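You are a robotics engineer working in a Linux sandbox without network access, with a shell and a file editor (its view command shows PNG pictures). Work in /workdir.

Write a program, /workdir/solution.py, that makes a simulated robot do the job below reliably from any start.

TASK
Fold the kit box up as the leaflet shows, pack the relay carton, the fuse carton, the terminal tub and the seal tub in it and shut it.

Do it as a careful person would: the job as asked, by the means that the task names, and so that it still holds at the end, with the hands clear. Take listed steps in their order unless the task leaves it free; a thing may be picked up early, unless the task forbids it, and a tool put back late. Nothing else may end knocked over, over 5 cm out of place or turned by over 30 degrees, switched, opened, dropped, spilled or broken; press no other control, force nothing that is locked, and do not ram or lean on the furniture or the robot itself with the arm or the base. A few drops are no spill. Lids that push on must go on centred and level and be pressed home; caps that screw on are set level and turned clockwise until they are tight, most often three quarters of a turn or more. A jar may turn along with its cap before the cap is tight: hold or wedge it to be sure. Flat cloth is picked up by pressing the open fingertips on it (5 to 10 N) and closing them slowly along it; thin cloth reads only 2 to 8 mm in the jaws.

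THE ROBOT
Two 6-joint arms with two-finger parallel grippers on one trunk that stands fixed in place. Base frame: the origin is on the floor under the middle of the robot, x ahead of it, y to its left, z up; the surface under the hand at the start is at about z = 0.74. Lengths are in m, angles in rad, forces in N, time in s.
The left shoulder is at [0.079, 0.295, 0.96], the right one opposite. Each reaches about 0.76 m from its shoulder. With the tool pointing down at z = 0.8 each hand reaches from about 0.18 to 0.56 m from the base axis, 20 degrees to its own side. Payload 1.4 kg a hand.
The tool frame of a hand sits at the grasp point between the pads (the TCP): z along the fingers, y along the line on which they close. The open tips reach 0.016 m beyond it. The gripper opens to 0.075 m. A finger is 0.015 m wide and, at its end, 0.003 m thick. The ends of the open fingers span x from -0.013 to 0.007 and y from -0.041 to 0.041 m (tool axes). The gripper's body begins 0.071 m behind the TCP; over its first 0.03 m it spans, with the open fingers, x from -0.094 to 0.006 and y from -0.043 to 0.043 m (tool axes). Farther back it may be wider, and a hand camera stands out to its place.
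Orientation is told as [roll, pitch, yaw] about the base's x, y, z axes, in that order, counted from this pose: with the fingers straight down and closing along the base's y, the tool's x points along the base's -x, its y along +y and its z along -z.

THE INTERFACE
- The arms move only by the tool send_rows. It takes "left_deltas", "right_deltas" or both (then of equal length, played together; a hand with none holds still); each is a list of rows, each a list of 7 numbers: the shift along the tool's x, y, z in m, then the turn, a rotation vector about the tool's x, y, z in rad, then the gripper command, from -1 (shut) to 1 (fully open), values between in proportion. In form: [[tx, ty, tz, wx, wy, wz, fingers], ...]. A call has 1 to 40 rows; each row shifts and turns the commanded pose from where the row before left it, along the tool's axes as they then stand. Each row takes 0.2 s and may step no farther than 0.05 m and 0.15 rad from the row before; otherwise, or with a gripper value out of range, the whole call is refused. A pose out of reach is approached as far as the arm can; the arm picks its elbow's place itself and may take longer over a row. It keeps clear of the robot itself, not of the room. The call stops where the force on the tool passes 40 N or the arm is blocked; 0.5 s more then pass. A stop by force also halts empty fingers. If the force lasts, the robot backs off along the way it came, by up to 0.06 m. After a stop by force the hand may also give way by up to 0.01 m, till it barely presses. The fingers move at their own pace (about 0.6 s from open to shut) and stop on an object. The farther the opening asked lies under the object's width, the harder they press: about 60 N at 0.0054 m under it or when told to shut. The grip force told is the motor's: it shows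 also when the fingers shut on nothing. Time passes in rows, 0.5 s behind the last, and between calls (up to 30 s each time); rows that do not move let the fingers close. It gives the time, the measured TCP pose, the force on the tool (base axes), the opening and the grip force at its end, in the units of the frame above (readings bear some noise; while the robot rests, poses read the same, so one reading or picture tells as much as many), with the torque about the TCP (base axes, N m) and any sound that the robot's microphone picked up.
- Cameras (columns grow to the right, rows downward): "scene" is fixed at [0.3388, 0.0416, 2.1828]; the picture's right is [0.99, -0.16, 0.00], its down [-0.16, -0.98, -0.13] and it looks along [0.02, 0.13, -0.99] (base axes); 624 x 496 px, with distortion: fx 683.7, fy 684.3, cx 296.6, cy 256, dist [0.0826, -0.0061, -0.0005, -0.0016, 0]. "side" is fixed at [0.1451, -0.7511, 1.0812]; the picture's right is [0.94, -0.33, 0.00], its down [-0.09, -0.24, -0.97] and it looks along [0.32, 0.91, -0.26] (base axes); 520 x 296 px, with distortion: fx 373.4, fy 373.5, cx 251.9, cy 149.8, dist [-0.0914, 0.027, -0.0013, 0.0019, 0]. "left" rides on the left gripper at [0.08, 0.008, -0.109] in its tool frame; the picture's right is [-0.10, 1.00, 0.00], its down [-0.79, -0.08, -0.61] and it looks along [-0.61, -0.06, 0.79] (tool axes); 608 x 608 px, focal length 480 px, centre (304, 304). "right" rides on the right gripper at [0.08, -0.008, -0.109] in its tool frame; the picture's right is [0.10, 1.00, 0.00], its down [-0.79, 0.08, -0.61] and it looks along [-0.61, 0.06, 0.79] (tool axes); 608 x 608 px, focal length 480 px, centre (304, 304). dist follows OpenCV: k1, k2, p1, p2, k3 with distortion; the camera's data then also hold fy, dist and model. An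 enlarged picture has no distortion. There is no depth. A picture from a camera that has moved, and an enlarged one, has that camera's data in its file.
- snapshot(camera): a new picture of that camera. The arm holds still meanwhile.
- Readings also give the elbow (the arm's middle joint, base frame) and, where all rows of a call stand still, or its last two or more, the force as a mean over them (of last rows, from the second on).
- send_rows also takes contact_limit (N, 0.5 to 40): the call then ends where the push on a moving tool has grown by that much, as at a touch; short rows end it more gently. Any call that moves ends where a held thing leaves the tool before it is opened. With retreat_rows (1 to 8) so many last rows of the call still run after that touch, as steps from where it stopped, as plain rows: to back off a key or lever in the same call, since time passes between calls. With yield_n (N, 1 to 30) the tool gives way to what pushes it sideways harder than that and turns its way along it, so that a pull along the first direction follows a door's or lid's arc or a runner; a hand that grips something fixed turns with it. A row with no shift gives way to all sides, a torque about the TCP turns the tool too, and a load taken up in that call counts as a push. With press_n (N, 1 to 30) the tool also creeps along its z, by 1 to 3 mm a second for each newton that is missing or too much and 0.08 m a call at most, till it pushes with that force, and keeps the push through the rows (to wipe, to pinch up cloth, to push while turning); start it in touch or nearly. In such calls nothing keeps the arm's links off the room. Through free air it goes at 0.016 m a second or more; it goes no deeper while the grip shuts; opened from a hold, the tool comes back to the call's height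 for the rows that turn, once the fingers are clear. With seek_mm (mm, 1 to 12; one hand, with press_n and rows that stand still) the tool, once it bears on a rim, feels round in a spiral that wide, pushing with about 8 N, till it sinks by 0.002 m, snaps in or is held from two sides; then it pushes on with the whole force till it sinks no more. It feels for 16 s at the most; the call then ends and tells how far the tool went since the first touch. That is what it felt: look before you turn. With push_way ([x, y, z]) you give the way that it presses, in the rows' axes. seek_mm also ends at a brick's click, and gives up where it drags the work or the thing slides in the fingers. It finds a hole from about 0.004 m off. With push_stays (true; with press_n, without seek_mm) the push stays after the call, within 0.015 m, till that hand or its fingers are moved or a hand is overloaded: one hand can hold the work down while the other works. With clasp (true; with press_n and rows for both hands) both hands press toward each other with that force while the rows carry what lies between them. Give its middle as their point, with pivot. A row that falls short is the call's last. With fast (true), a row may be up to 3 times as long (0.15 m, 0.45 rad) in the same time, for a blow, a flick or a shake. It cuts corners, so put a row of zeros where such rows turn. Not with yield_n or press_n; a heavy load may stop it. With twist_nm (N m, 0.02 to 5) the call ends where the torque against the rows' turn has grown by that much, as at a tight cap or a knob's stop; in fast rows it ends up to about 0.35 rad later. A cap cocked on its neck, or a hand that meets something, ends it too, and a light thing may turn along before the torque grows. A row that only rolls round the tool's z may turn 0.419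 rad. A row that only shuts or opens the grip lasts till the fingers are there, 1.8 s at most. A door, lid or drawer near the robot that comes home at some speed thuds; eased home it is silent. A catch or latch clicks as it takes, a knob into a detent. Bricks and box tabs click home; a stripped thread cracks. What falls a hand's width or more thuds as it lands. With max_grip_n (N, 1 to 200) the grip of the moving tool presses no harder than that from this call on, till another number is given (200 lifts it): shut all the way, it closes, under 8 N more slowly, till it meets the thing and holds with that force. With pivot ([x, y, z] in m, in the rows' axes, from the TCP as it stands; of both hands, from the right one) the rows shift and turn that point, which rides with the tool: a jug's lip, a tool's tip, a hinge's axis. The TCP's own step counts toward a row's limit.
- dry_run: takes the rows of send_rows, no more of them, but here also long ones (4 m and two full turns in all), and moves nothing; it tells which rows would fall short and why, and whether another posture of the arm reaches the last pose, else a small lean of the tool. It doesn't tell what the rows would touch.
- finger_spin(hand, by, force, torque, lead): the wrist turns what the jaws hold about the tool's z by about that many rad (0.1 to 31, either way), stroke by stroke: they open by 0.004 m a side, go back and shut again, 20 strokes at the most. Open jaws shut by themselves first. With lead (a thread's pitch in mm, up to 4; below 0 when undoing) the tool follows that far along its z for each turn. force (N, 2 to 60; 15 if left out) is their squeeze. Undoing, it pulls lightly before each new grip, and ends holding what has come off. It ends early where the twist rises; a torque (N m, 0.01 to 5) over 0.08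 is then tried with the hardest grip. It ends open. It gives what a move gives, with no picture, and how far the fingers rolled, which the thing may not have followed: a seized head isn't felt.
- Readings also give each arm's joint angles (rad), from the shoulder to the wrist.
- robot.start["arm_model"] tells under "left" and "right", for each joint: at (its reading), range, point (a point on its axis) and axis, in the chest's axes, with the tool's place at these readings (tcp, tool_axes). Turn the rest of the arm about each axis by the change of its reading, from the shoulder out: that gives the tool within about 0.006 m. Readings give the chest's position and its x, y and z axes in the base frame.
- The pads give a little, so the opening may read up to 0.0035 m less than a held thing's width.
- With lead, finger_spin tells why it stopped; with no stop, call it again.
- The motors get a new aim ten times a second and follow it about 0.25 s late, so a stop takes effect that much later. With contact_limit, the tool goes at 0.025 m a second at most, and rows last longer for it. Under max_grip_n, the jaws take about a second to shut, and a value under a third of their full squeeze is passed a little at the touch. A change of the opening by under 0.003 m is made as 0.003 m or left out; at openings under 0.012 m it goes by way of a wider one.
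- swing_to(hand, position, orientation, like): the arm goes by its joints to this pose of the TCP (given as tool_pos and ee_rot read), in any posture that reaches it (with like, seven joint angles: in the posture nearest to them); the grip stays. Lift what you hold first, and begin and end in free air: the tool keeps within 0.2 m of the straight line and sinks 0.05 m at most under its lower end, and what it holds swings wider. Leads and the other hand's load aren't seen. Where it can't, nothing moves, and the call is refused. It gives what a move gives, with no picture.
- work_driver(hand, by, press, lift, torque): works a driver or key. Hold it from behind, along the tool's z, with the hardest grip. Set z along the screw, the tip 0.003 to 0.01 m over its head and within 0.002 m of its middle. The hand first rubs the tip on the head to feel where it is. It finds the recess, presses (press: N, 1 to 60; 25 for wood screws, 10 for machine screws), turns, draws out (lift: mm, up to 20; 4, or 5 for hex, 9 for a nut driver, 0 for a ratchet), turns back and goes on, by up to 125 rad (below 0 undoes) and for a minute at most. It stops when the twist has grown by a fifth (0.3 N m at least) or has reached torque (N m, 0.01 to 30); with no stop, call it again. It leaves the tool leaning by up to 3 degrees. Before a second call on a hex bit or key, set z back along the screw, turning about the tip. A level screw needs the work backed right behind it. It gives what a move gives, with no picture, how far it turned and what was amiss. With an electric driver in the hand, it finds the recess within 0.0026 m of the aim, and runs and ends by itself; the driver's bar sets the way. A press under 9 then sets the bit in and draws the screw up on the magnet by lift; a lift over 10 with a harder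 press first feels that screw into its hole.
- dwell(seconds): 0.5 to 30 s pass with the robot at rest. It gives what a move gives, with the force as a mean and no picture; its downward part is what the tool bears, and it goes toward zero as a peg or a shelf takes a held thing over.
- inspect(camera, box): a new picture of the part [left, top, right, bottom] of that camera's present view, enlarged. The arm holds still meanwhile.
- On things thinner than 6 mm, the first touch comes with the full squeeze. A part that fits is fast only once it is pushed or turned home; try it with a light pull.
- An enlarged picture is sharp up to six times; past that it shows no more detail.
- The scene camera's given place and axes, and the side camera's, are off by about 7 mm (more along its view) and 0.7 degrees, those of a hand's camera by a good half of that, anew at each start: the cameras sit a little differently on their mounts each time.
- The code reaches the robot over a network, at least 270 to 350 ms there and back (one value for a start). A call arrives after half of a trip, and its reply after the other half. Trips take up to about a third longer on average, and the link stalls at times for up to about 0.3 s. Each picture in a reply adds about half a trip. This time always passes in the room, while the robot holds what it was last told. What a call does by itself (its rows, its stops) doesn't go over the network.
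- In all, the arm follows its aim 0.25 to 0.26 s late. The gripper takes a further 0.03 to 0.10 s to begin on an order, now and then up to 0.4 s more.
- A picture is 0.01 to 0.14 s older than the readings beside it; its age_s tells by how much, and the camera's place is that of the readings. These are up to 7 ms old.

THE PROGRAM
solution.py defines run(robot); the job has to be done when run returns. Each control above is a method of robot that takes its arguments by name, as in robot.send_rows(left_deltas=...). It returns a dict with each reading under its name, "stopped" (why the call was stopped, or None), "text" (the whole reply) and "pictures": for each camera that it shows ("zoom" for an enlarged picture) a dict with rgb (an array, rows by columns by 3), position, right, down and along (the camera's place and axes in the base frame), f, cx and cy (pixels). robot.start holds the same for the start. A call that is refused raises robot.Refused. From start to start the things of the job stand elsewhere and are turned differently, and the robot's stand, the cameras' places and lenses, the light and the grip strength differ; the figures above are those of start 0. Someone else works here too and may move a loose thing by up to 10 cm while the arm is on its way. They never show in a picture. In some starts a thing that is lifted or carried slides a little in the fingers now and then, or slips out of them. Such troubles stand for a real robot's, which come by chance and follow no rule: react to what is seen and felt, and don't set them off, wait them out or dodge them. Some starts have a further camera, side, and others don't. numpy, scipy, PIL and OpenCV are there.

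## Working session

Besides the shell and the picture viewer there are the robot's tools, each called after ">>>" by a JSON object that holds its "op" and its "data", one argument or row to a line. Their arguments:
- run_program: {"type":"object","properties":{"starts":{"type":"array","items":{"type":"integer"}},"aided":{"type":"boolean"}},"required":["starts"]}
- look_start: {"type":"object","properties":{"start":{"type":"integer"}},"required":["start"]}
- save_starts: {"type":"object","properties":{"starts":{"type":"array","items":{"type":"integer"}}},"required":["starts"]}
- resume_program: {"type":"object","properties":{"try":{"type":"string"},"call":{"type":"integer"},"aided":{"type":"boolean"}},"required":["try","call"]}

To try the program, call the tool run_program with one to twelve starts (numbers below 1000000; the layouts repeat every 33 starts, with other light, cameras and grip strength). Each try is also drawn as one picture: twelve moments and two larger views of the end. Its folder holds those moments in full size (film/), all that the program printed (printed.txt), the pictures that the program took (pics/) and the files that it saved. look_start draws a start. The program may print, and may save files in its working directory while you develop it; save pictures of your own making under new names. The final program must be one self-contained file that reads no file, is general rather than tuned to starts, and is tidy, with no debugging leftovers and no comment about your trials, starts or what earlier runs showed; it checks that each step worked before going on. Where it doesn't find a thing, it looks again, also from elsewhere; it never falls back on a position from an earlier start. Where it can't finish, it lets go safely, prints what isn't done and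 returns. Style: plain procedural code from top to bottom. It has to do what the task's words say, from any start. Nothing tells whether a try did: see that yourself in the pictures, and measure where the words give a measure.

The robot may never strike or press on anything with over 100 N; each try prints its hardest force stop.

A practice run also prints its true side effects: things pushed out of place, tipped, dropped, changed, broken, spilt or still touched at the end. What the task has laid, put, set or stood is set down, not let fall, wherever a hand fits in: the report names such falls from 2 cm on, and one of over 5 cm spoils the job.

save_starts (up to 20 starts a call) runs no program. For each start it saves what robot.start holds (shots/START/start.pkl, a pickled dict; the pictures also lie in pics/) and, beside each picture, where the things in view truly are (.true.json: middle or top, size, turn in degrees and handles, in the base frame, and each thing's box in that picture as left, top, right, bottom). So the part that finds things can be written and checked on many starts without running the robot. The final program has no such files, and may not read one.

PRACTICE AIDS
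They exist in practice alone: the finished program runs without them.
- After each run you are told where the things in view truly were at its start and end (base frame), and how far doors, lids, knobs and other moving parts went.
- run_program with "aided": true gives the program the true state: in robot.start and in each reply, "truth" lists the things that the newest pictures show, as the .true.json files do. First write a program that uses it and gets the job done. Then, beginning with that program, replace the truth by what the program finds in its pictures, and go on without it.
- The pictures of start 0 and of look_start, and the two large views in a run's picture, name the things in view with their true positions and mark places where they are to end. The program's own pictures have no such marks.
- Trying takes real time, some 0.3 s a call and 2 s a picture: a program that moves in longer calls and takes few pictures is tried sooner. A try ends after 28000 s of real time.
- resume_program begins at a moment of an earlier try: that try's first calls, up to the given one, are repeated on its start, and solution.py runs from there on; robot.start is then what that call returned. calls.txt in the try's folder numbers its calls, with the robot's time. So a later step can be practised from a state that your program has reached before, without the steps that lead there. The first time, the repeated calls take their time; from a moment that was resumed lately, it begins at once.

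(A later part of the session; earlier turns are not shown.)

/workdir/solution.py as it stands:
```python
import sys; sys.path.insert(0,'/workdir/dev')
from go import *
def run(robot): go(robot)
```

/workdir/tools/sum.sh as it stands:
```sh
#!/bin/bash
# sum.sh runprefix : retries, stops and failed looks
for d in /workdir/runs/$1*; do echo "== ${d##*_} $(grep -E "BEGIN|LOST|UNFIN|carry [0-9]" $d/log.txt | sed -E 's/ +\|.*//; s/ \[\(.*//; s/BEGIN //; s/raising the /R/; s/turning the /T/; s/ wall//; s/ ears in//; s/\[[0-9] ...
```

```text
done  | rside=89 lside=89 rfe=90 lfe=90 front=89 top=89 inner=90 rwing=95 lwing=98 flap=86 (382 17 741 y-89 t0)

start 549: the program ran to its end; ended at 1478 s after 632 calls; force stops 0; side effects: none; picture: runs/109_start549/film.png
truly, at the start (base frame, m): kit box middle [0.379, -0.038, 0.741], turned -118.0 degrees; relay carton middle [0.502, 0.129, 0.755], turned 65.0 degrees; kit box inside top [0.381, -0.039, 0.743], turned -118.0 degrees; fuse carton middle [0.385, 0.182, 0.75], turned 23.0 degrees; terminal tub middle [0.269, -0.25, 0.753], turned -143.0 degrees; seal tub middle [0.399, -0.343, 0.751], turned -73.0 degrees; kit box right side middle [0.329, -0.134, 0.741], turned to 0.0 degrees (shut 90.0, open 0.0); kit box right front ear middle [0.249, -0.092, 0.741], turned to -0.0 degrees (shut 90.0, open 0.0); kit box right back ear middle [0.407, -0.174, 0.741], turned to 0.0 degrees (shut 90.0, open 0.0); kit box front wall middle [0.301, 0.003, 0.741], turned to -0.0 degrees (shut 90.0, open 0.0); kit box wall top middle [0.279, 0.015, 0.741], turned to -0.0 degrees (shut 90.0, open 0.0); kit box back wall middle [0.458, -0.079, 0.741], turned to -0.0 degrees (shut 90.0, open 0.0); kit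 box inner wall middle [0.257, 0.026, 0.741], turned to 0.0 degrees (shut 90.0, open 0.0); kit box right lid wing middle [0.488, -0.205, 0.741], turned to 0.0 degrees (shut 90.0, open 0.0); kit box lid middle [0.531, -0.117, 0.741], turned to -0.0 degrees (shut 90.0, open 0.0); kit box left side middle [0.43, 0.058, 0.741], turned to 0.0 degrees (shut 90.0, open 0.0)
truly, at the end (base frame, m): kit box middle [0.385, -0.004, 0.741], turned -94.0 degrees; relay carton middle [0.409, 0.034, 0.758], turned 86.0 degrees; kit box inside top [0.387, -0.004, 0.743], turned -94.0 degrees; fuse carton middle [0.362, 0.03, 0.753], turned -94.0 degrees; terminal tub middle [0.401, -0.051, 0.756], turned 126.0 degrees; seal tub middle [0.359, -0.022, 0.754], turned -154.0 degrees; kit box right front ear middle [0.318, -0.06, 0.763], turned to 89.5 degrees (shut 90.0, open 0.0); kit box left front ear middle [0.325, 0.06, 0.763], turned to 89.5 degrees (shut 90.0, open 0.0); kit box right side middle [0.379, -0.091, 0.763], turned to 89.1 degrees (shut 90.0, open 0.0); kit box right lid wing middle [0.384, -0.085, 0.769], turned to 93.6 degrees (shut 90.0, open 0.0); kit box left side middle [0.39, 0.083, 0.763], turned to 89.1 degrees (shut 90.0, open 0.0); kit box left lid wing middle [0.394, 0.075, 0.769], turned to 97.1 degrees (shut 90.0, open 0.0); kit box wall top middle [0.321, 0.0, 0.785], turned to 88.7 degrees (shut 90.0, open 0.0); kit box front wall middle [0.318, 0.0, 0.763], turned to 89.3 degrees (shut 90.0, open 0.0); kit box lid flap middle [0.33, -0.001, 0.767], turned to 86.5 degrees (shut 90.0, open 0.0); kit box inner wall middle [0.325, 0.0, 0.764], turned to 90.3 degrees (shut 90.0, open 0.0)
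truly, parts that move: kit box right side turns from 90 (shut) to 0 (open) degrees: 0 at the start, -0.1 to 142.6 on the way, 89.1 at the end; kit box right front ear turns from 90 (shut) to 0 (open) degrees: -0 at the start, -18.6 to 146.6 on the way, 89.5 at the end; kit box right back ear turns from 90 (shut) to 0 (open) degrees: 0 at the start, -18.6 to 153.7 on the way, 89.3 at the end; kit box front wall turns from 90 (shut) to 0 (open) degrees: -0 at the start, -0 to 91.6 on the way, 89.3 at the end; kit box wall top turns from 90 (shut) to 0 (open) degrees: -0 at the start, -0 to 98.4 on the way, 88.7 at the end; kit box back wall turns from 90 (shut) to 0 (open) degrees: -0 at the start, -0.4 to 90.6 on the way, 87.1 at the end; kit box inner wall turns from 90 (shut) to 0 (open) degrees: 0 at the start, 0 to 109.9 on the way, 90.3 at the end; kit box right lid wing turns from 90 (shut) to 0 (open) degrees: 0 at the start, 0 to 161.9 on the way, 93.6 at the end
done  | rside=89 lside=89 rfe=90 lfe=90 front=89 top=89 inner=90 rwing=94 lwing=97 flap=86 (385 -4 741 y-94 t0)

start 443: the program ran to its end; ended at 1606 s after 755 calls; force stops 0; side effects: none; picture: runs/109_start443/film.png
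truly, at the start (base frame, m): kit box middle [0.354, -0.181, 0.741], turned -135.0 degrees; relay carton middle [0.291, 0.042, 0.755], turned -63.0 degrees; kit box inside top [0.355, -0.182, 0.743], turned -135.0 degrees; fuse carton middle [0.31, 0.263, 0.75], turned 76.0 degrees; terminal tub middle [0.287, -0.4, 0.753], turned 173.0 degrees; seal tub middle [0.253, -0.337, 0.751], turned -109.0 degrees; kit box right back ear middle [0.341, -0.319, 0.741], turned to 0.0 degrees (shut 90.0, open 0.0); kit box right lid wing middle [0.409, -0.373, 0.741], turned to 0.0 degrees (shut 90.0, open 0.0); kit box right side middle [0.278, -0.258, 0.741], turned to 0.0 degrees (shut 90.0, open 0.0); kit box back wall middle [0.417, -0.243, 0.741], turned to -0.0 degrees (shut 90.0, open 0.0); kit box lid middle [0.476, -0.301, 0.741], turned to -0.0 degrees (shut 90.0, open 0.0); kit box lid flap middle [0.532, -0.356, 0.741], turned to 0.0 degrees (shut 90.0, open 0.0); kit box right front ear middle [0.214, -0.194, 0.741], turned to -0.0 degrees (shut 90.0, open 0.0); kit box left lid wing middle [0.547, -0.233, 0.741], turned to 0.0 degrees (shut 90.0, open 0.0); kit box left back ear middle [0.492, -0.165, 0.741], turned to 0.0 degrees (shut 90.0, open 0.0); leaflet middle [0.558, 0.168, 0.873], turned -100.0 degrees
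truly, at the end (base frame, m): kit box middle [0.371, -0.147, 0.741], turned -94.0 degrees; relay carton middle [0.401, -0.11, 0.758], turned -94.0 degrees; kit box inside top [0.373, -0.148, 0.743], turned -94.0 degrees; fuse carton middle [0.355, -0.11, 0.753], turned 86.0 degrees; kit box right front ear middle [0.304, -0.202, 0.763], turned to 89.5 degrees (shut 90.0, open 0.0); kit box right side middle [0.365, -0.234, 0.763], turned to 89.2 degrees (shut 90.0, open 0.0); kit box right lid wing middle [0.37, -0.23, 0.768], turned to 90.3 degrees (shut 90.0, open 0.0); kit box wall top middle [0.308, -0.143, 0.785], turned to 89.2 degrees (shut 90.0, open 0.0); kit box front wall middle [0.305, -0.143, 0.763], turned to 89.3 degrees (shut 90.0, open 0.0); kit box lid flap middle [0.316, -0.144, 0.766], turned to 86.1 degrees (shut 90.0, open 0.0); kit box inner wall middle [0.312, -0.143, 0.763], turned to 89.9 degrees (shut 90.0, open 0.0); kit box lid middle [0.378, -0.148, 0.784], turned to 93.4 degrees (shut 90.0, open 0.0); kit box left front ear middle [0.312, -0.083, 0.763], turned to 89.5 degrees (shut 90.0, open 0.0); kit box back wall middle [0.439, -0.152, 0.763], turned to 87.1 degrees (shut 90.0, open 0.0); kit box left lid wing middle [0.382, -0.068, 0.768], turned to 96.8 degrees (shut 90.0, open 0.0); kit box left side middle [0.378, -0.061, 0.763], turned to 89.2 degrees (shut 90.0, open 0.0)
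truly, parts that move: kit box right back ear turns from 90 (shut) to 0 (open) degrees: 0 at the start, -18.7 to 154.9 on the way, 89.3 at the end; kit box right lid wing turns from 90 (shut) to 0 (open) degrees: 0 at the start, 0 to 164 on the way, 90.3 at the end; kit box right side turns from 90 (shut) to 0 (open) degrees: 0 at the start, -0.1 to 142.6 on the way, 89.2 at the end; kit box back wall turns from 90 (shut) to 0 (open) degrees: -0 at the start, -0.4 to 90.6 on the way, 87.1 at the end; kit box lid turns from 90 (shut) to 0 (open) degrees: -0 at the start, -0 to 93.4 on the way, 93.4 at the end; kit box lid flap turns from 90 (shut) to 0 (open) degrees: 0 at the start, -1.3 to 119.5 on the way, 86.1 at the end; kit box right front ear turns from 90 (shut) to 0 (open) degrees: -0 at the start, -18.7 to 141.8 on the way, 89.5 at the end; kit box left lid wing turns from 90 (shut) to 0 (open) degrees: 0 at the start, 0 to 166.3 on the way, 96.8 at the end
done  | rside=89 rfe=90 lfe=90 rbe=89 front=89 top=89 inner=90 lid=93 rwing=90 flap=86 (371 -147 741 y-94 t0)

start 455: the program ran to its end; ended at 1479 s after 644 calls; force stops 0; side effects: none; picture: runs/109_start455/film.png
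truly, at the start (base frame, m): kit box middle [0.513, -0.129, 0.741], turned 103.0 degrees; relay carton middle [0.459, 0.084, 0.755], turned -30.0 degrees; kit box inside top [0.511, -0.129, 0.743], turned 103.0 degrees; fuse carton middle [0.599, 0.238, 0.75], turned 51.0 degrees; terminal tub middle [0.485, -0.427, 0.753], turned 180.0 degrees; seal tub middle [0.497, -0.368, 0.751], turned 95.0 degrees; kit box left lid wing middle [0.365, -0.263, 0.741], turned to 0.0 degrees (shut 90.0, open 0.0); kit box lid middle [0.346, -0.167, 0.741], turned to -0.0 degrees (shut 90.0, open 0.0); kit box lid flap middle [0.27, -0.185, 0.741], turned to -0.0 degrees (shut 90.0, open 0.0); kit box left back ear middle [0.452, -0.254, 0.741], turned to 0.0 degrees (shut 90.0, open 0.0); kit box back wall middle [0.427, -0.149, 0.741], turned to -0.0 degrees (shut 90.0, open 0.0); kit box right lid wing middle [0.322, -0.072, 0.741], turned to 0.0 degrees (shut 90.0, open 0.0); kit box right back ear middle [0.404, -0.043, 0.741], turned to 0.0 degrees (shut 90.0, open 0.0); kit box left side middle [0.537, -0.234, 0.741], turned to -0.0 degrees (shut 90.0, open 0.0); kit box right side middle [0.489, -0.024, 0.741], turned to 0.0 degrees (shut 90.0, open 0.0); kit box front wall middle [0.599, -0.109, 0.741], turned to -0.0 degrees (shut 90.0, open 0.0)
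truly, at the end (base frame, m): kit box middle [0.413, 0.026, 0.741], turned -64.0 degrees; relay carton middle [0.418, 0.07, 0.758], turned -59.0 degrees; kit box inside top [0.415, 0.027, 0.743], turned -64.0 degrees; fuse carton middle [0.376, 0.04, 0.753], turned -61.0 degrees; terminal tub middle [0.451, -0.009, 0.756], turned 133.0 degrees; seal tub middle [0.399, -0.002, 0.754], turned -126.0 degrees; kit box left side middle [0.376, 0.104, 0.763], turned to 88.8 degrees (shut 90.0, open 0.0); kit box left front ear middle [0.33, 0.052, 0.764], turned to 89.5 degrees (shut 90.0, open 0.0); kit box left lid wing middle [0.486, 0.149, 0.831], turned to 97.3 degrees (shut 90.0, open 0.0); kit box right front ear middle [0.381, -0.054, 0.762], turned to 89.6 degrees (shut 90.0, open 0.0); kit box left back ear middle [0.443, 0.109, 0.763], turned to 90.4 degrees (shut 90.0, open 0.0); kit box wall top middle [0.356, -0.002, 0.785], turned to 85.3 degrees (shut 90.0, open 0.0); kit box front wall middle [0.353, -0.003, 0.763], turned to 89.3 degrees (shut 90.0, open 0.0); kit box inner wall middle [0.359, 0.0, 0.764], turned to 93.7 degrees (shut 90.0, open 0.0); kit box right side middle [0.45, -0.052, 0.763], turned to 91.8 degrees (shut 90.0, open 0.0); kit box lid flap middle [0.549, 0.091, 0.888], turned to 67.9 degrees (shut 90.0, open 0.0)
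truly, parts that move: kit box left lid wing turns from 90 (shut) to 0 (open) degrees: 0 at the start, 0 to 165.2 on the way, 97.3 at the end; kit box lid turns from 90 (shut) to 0 (open) degrees: -0 at the start, -0 to 64.7 on the way, 25.2 at the end; kit box lid flap turns from 90 (shut) to 0 (open) degrees: -0 at the start, -1.3 to 115.6 on the way, 67.9 at the end; kit box left back ear turns from 90 (shut) to 0 (open) degrees: 0 at the start, -20.1 to 156.2 on the way, 90.4 at the end; kit box back wall turns from 90 (shut) to 0 (open) degrees: -0 at the start, -0.9 to 90.6 on the way, 35.9 at the end; kit box right lid wing turns from 90 (shut) to 0 (open) degrees: 0 at the start, 0 to 162 on the way, 96 at the end; kit box right back ear turns from 90 (shut) to 0 (open) degrees: 0 at the start, -20.5 to 154.8 on the way, 88.6 at the end; kit box left side turns from 90 (shut) to 0 (open) degrees: -0 at the start, -0.1 to 143.1 on the way, 88.8 at the end
UNFINISHED shutting the lid did not work
```

```bash
cd /workdir && cp dev/sol_103.txt solution.py; tools/sum.sh 109
```

```text
== start424 c7/7 Rright Rleft Tleft Tright roll mv Rfront Rlid mv mv folding the wings folding the flap shut 
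== start425 c4/4 Rright Rleft Tleft Tright roll Rfront Rlid folding the wings folding the flap shut 
== start426 c4/4 Rright Rleft Tleft Tright roll mv Rfront Rlid mv folding the wings folding the flap shut 
== start427 c4/4 Rright Rleft Tleft Tright roll mv Rfront Rlid folding the wings folding the flap shut 
== start428 c12/12 c10/10 Rright Rleft Tleft Tright roll mv Rfront Rlid mv mv folding the wings folding the flap shut 
[115] look scene False fit 0.05 n480 r40 c84698 box [397.9 -77.1] -98.4 (467 -197 742 y-85 t0) 
== start429 c7/7 Rright Rleft Tleft Tright roll Rfront Rlid folding the wings folding the flap shut 
[24] look right False fit 0.88 n407 r40 c6713 [0. 0. 0.] box [434.   26.2] -58.1 (438 17 741 y-58 t0) 
== start430 c3/3 Rright Rleft Tleft Tright roll mv Rfront Rlid mv folding the wings folding the flap shut 
== start431 c5/5 Rright Rleft Tleft Tright roll Rfront Rlid folding the wings folding the flap shut 
== start432 c3/3 Rright Rleft Tleft Tright roll Rfront Rlid folding the wings folding the flap shut 
== start443 c4/8 c2/7 c2/5 c3/6 c3/3 c5/5 c2/2 Rright Rleft mv Tleft mv Tright roll mv Rfront Rlid mv mv folding the wings mv folding the flap shut 
== start455 c10/29 c12/20 c9/9 Rright Rleft Tleft Tright roll Rfront Rlid mv folding the wings folding the flap shut shut shut UNFINISHED shut did not work 
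[108] STOPPED stopped in row 31 (left hand): the arm was blocked (hand on something outside); the co
[563] look left False fit 0.00 n0 r0 c53 [0. 0. 0.] box [407.    3.9] -87.7 (415 12 741 y-89 t0) rside=91/89 l
[587] look left False fit 0.00 n0 r0 c0 [0. 0. 0.] box [404.    3.9] -89.0 (415 12 741 y-89 t0) rside=91/89 ls
== start549 c8/8 Rright Rleft LOST Rleft mv Tleft Tright roll mv Rfront Rlid mv mv folding the wings folding the flap shut mv 
[170] STOPPED stopped in row 3 (left hand): the arm was blocked (hand on something outside); the com
[183] look scene False fit 0.90 n611 r40 c14817 box [ 378.2 -144.4] -103.9 (381 -165 742 y-101 t0) rside=86/85
[494] look left False fit 0.77 n237 r36 c21290 [0. 0. 0.] box [383.    5.4] -89.9 (399 -69 741 y-90 t0) rside=
```

```bash
cd /workdir; tools/seg.sh 109_start455 'BEGIN shutting' 'UNFIN' 175 'rside|lside|rfe|lfe|rbe|lbe|front|top|inner' 'TEXT|lift_hand|travel' | sed -E 's/ e\[[^]]*\]//g' | head -60; sed -n '/^def spread_walls/,/^def tuck_flap/p' dev/steps.py
```

```text
/workdir/runs/109_start455
[545] BEGIN shutting the lid | rwing=89 lwing=97 (418 12 741 y-88 t0) t1256 real 2548
[550] spread_walls L[-75 -18 56] F[-3 -4 1] w0 R[71 -19 59] F[-1 1 2] w0 | lwing=97 (418 12 741 y-88 t0)
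[551] look left True fit 0.83 n223 r5 c0 [0 0 0] box [407 3] -87 (418 12 741 y-88 t0) back=41/? lid=24/? rwing=98/? lwing=99/97 flap=77/?
[552] look right True fit 0.89 n225 r5 c0 [1 0 0] box [407 3] -87 (418 12 741 y-88 t0) back=41/? lid=24/? rwing=98/? lwing=99/97 flap=77/?
[553] spread_walls L[-83 -20 32] F[7 2 -1] w0 R[81 -22 30] F[-7 3 -1] w0 | back=43 (418 13 742 y-88 t0)
[554] spread_walls L[-110 -17 84] F[2 3 -1] w0 R[107 -17 84] F[-1 3 -1] w0 | rwing=89 lwing=97 (418 13 741 y-88 t0)
[555] swing_lid L[-46 -62 60] F[0 0 0] w35 R[59 152 91] F[1 -9 2] w0 | lid=22 rwing=89 flap=68 (418 14 741 y-87 t0)
[556] look left True fit 0.86 n316 r5 c0 [1 1 0] box [407 3] -87 (418 14 741 y-87 t0) back=41/? lid=24/22 rwing=98/89 lwing=99/? flap=77/68
[557] swing_lid L[-47 -63 32] F[-1 0 1] w35 | lid=22 rwing=89 flap=68 (418 14 741 y-87 t0)
[559] swing_lid R[60 44 113] F[0 5 -1] w0 | lid=31 rwing=89 lwing=97 flap=68 (418 14 741 y-87 t0)
[561] swing_lid L[-46 -115 60] F[2 2 -1] w30 | back=85 lid=31 rwing=89 flap=68 (418 14 741 y-87 t0)
[562] swing_lid R[60 0 84] F[0 4 0] w0 | lid=61 rwing=89 flap=68 (415 12 741 y-89 t0)
[563] look left False fit 0.00 n0 r0 c53 [0 0 0] box [407 3] -87 (415 12 741 y-89 t0) back=90/? lid=63/61 rwing=98/89 lwing=99/? flap=77/68
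[564] swing_lid R[138 138 97] F[0 -4 0] w0 | lid=31 rwing=89 flap=68 (415 12 741 y-89 t0)
[569] look scene True fit 0.68 n351 r20 c0 box [404 3] -88 (415 12 741 y-89 t0) back=50/? lid=30/? rwing=98/89 lwing=99/97 flap=75/?
[569] BEGIN shutting the lid | rwing=89 lwing=97 (415 12 741 y-89 t0) t1313 real 2627
[574] spread_walls L[-74 -18 59] F[0 1 2] w0 R[71 -21 58] F[0 1 2] w0 | lwing=97 (415 12 741 y-89 t0)
[575] look left True fit 0.83 n215 r5 c0 [-0 -0 -0] box [404 3] -88 (415 12 741 y-89 t0) back=49/? lid=31/? rwing=98/? lwing=99/97 flap=75/?
[576] look right True fit 0.89 n198 r5 c0 [1 0 -0] box [404 3] -88 (415 12 741 y-89 t0) back=48/? lid=31/? rwing=98/? lwing=99/97 flap=75/?
[577] spread_walls L[-83 -20 32] F[7 2 -1] w0 R[81 -22 30] F[-7 3 -1] w0 | lwing=97 (415 12 742 y-89 t0)
[578] spread_walls L[-111 -17 85] F[2 3 -1] w0 R[108 -20 83] F[-2 7 -1] w0 | rwing=89 lwing=97 (415 12 741 y-89 t0)
[579] swing_lid L[-47 -63 60] F[0 1 1] w35 R[56 129 103] F[2 -5 1] w0 | lid=31 rwing=89 flap=68 (415 12 741 y-89 t0)
[580] look left True fit 0.89 n352 r5 c0 [0 1 0] box [404 3] -89 (415 12 741 y-89 t0) back=48/? lid=32/31 rwing=98/89 lwing=99/? flap=75/68
[581] swing_lid L[-47 -63 33] F[0 -1 2] w35 | lid=31 rwing=89 flap=68 (415 12 741 y-89 t0)
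[583] swing_lid R[60 42 112] F[0 2 0] w0 | lid=40 rwing=89 lwing=97 flap=68 (415 12 741 y-89 t0)
[585] swing_lid L[-47 -114 61] F[2 2 -1] w30 | back=80 lid=40 rwing=89 flap=68 (415 12 741 y-89 t0)
[586] swing_lid R[61 -2 82] F[0 3 -1] w0 | lid=65 rwing=89 flap=68 (415 12 741 y-89 t0)
[587] look left False fit 0.00 n0 r0 c0 [0 0 0] box [404 3] -89 (415 12 741 y-89 t0) back=90/? lid=65/65 rwing=98/89 lwing=99/? flap=75/68
[588] swing_lid R[139 139 98] F[-2 -1 0] w0 | lid=34 rwing=89 flap=68 (415 12 741 y-89 t0)
[593] look scene True fit 0.66 n347 r20 c0 box [403 4] -88 (415 12 741 y-89 t0) back=51/? lid=33/? rwing=98/89 lwing=99/97 flap=73/?
[593] BEGIN shutting the lid | rwing=89 lwing=97 (415 12 741 y-89 t0) t1364 real 2697
[598] spread_walls L[-73 -15 60] F[0 1 2] w0 R[71 -19 58] F[0 0 2] w0 | lwing=98 (415 12 741 y-89 t0)
[599] look left True fit 0.81 n227 r5 c0 [0 0 0] box [403 4] -88 (415 12 741 y-89 t0) back=51/? lid=33/? rwing=98/? lwing=99/98 flap=73/?
[600] look right True fit 0.86 n194 r5 c0 [1 0 0] box [403 4] -88 (415 12 741 y-89 t0) back=51/? lid=33/? rwing=98/? lwing=99/98 flap=73/?
[601] spread_walls L[-84 -13 39] F[5 2 2] w0 R[84 -22 31] F[-6 3 0] w0 | lwing=98 (413 11 741 y-88 t0)
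[602] spread_walls L[-112 -18 85] F[2 2 -1] w0 R[108 -20 83] F[-2 3 -1] w0 | rwing=89 lwing=98 (413 11 741 y-88 t0)
[603] swing_lid L[-47 -64 61] F[-1 0 0] w34 R[62 123 107] F[2 -4 0] w0 | lid=33 rwing=91 flap=68 (419 19 741 y-81 t0)
[604] look left True fit 0.91 n272 r37 c0 [-1 2 0] box [405 8] -81 (419 19 741 y-81 t0) back=51/? lid=33/33 rwing=98/91 lwing=99/? flap=73/68
[605] swing_lid L[-48 -62 32] F[0 1 2] w34 | lid=33 rwing=91 flap=68 (419 20 741 y-81 t0)
[607] swing_lid R[59 38 110] F[0 5 -1] w0 | lid=26 rwing=96 (418 20 741 y-81 t0)
[609] swing_lid L[-48 -114 62] F[2 2 -1] w30 | lid=26 rwing=96 flap=68 (418 20 741 y-81 t0)
[610] swing_lid R[63 -10 74] F[0 0 0] w0 | back=37 rwing=96 (418 20 741 y-81 t0)
[611] look left True fit 0.86 n65 r12 c0 [3 0 0] box [405 11] -81 (418 20 741 y-81 t0) back=91/37 lid=89/? rwing=98/96 lwing=99/? flap=73/?
[612] tuck_flap R[62 -9 76] F[1 -3 1] w0 | back=37 rwing=96 (418 20 741 y-81 t0)
[614] settle R[59 8 91] F[0 0 -3] w0 | back=37 rwing=96 (418 20 741 y-81 t0)
[615] tuck_flap L[-22 -35 102] F[1 1 2] w45 | back=37 rwing=96 (418 20 741 y-81 t0)
[616] tuck_flap L[-25 -43 83] F[3 3 -1] w45 | rwing=96 (418 20 741 y-81 t0)
[617] tuck_flap R[-14 74 45] F[3 -6 9] w0 | back=28 lid=28 rwing=118 (401 37 741 y-62 t0)
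[618] tuck_flap R[-12 66 30] F[3 -4 6] w0 | back=28 lid=27 rwing=114 (401 37 744 y-62 t2)
[619] tuck_flap L[-26 -34 80] F[3 2 1] w36 R[-12 65 30] F[4 -10 8] w0 | back=26 lid=26 rwing=115 (401 37 741 y-62 t0)
[620] tuck_flap L[-26 -20 85] F[3 3 0] w32 R[-12 63 30] F[2 -2 6] w0 | back=27 lid=26 rwing=115 (401 37 741 y-62 t0)
[621] tuck_flap L[-25 -22 84] F[3 3 -2] w29 R[-13 62 29] F[4 -4 7] w0 | back=27 lid=26 rwing=115 (401 37 741 y-62 t0)
[622] tuck_flap L[-24 -24 79] F[0 0 2] w29 R[-14 64 29] F[1 -3 5] w0 | back=27 lid=25 rwing=115 (401 37 741 y-62 t0)
[623] tuck_flap L[-24 -27 71] F[1 1 1] w29 R[-14 63 29] F[0 5 3] w0 | back=27 lid=24 rwing=115 (401 37 741 y-62 t0)
[624] tuck_flap L[-24 -33 58] F[-1 1 2] w32 R[-14 64 30] F[2 -7 3] w0 | back=27 rwing=115 (402 37 741 y-62 t0)
[625] tuck_flap L[-32 -54 34] F[0 -1 1] w32 R[-13 66 30] F[-1 -2 3] w0 | back=28 rwing=116 (402 37 741 y-62 t0)
[626] wait | back=28 rwing=116 (402 37 741 y-62 t0) t1437 real 2801
[627] tuck_flap L[-21 -37 87] F[1 -1 -2] w32 R[58 76 67] F[0 -3 -1] w0 | back=36 rwing=96 (413 26 741 y-64 t0)
[630] check_lid L[-129 -20 87] F[1 3 0] w75 | back=36 lid=25 lwing=97 (413 26 741 y-64 t0)
def spread_walls():
    """Push the side walls outward, as far as their ears let them, to make room for the wings."""
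    def both(*steps):
        return {hand: [step(hand, (x, -18, z), stance2(-90, 12, 6), force=(push, 0, 0)) for x, z, push in steps] for hand in HANDS}
    follow(both((73, 85, 0), (73, 58, 0)))
    for hand in HANDS:
        look_before(hand)
    follow(both((73, 33, 0), (79, 33, 0), (79, 33, 5)), 0.04, rest=6)
    follow(both((76, 33, 0), (76, 58, 0), (110, 85, 0)), 0.06)


def on_roll(z, width, y=-63, back=0):
    return step('left', (45, y, z), stance2(0, 12, back), width)


def swing_lid():
    """Push the lid over, while the other hand holds the box at first. Gives whether its wings go in between the walls."""
    back, lid = fold('back'), fold('lid')
    follow({'left': [on_roll(85, 34), on_roll(60, 34)],
            'right': [on_lid('right', back, lid, x=140, clear=15), on_lid('right', back, lid, clear=15)]}, 0.1)
    look_before('left')
    follow({'left': [on_roll(32, 34)]}, 0.06)
    set_grip('left', 0)
    follow({'right': [on_lid('right', b, a, f) for b, a, f in ((back, lid, 0), (60, 22, 0.5), (75, 25, 0.8), (86, 27, 1))]}, 0.05)
    set_grip('left', 30)
    follow({'left': [on_roll(56, 30, back=15), on_roll(60, 30, -115, 15)]}, 0.1)
    follow({'right': [on_lid('right', 90, a, 2.2) for a in (36, 47, 59)]}, 0.05, rest=2)
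    lag = (reached('right') - on_blank('lid', (60, 184.8, -5), back=90, lid=59)[0]) @ [0, sin(31), cos(31)]
    expect('back', 90, 1)
    expect('lid', 59 - 0.76 * lag, 5)
    box_may_have_moved(0.003, 0.03)
    if look('left', 'lid') and fold('lid') > 50:
        return True
    way = [on_lid('right', b, a) for b, a in ((90, 42), (80, 30), (60, 24))]
    follow({'right': way + [on_lid('right', 49, 23, x=x, clear=15) for x in (60, 140)]}, 0.05)
    expect('back', 49, 5)
    expect('lid', 23, 5)
    return False


def behind_box(x, y, z, push=0):
    return step('right', (x, y, z), stance2(-72, 46, -7), force=(0, -push, 0))


def tuck_flap():
```

```bash
cd /workdir && md5sum solution.py dev/sol_103.txt && wc -l dev/*.py solution.py
```

```text
429a5004e33e7c1284cbbf8e6922dae3  solution.py
429a5004e33e7c1284cbbf8e6922dae3  dev/sol_103.txt
    83 dev/box.py
    29 dev/clash.py
   985 dev/core.py
   120 dev/dbg.py
    23 dev/exp.py
    78 dev/fake.py
    25 dev/go.py
   315 dev/items.py
    48 dev/kin.py
   142 dev/main.py
   231 dev/moves.py
   622 dev/steps.py
  2254 solution.py
  4955 total
```

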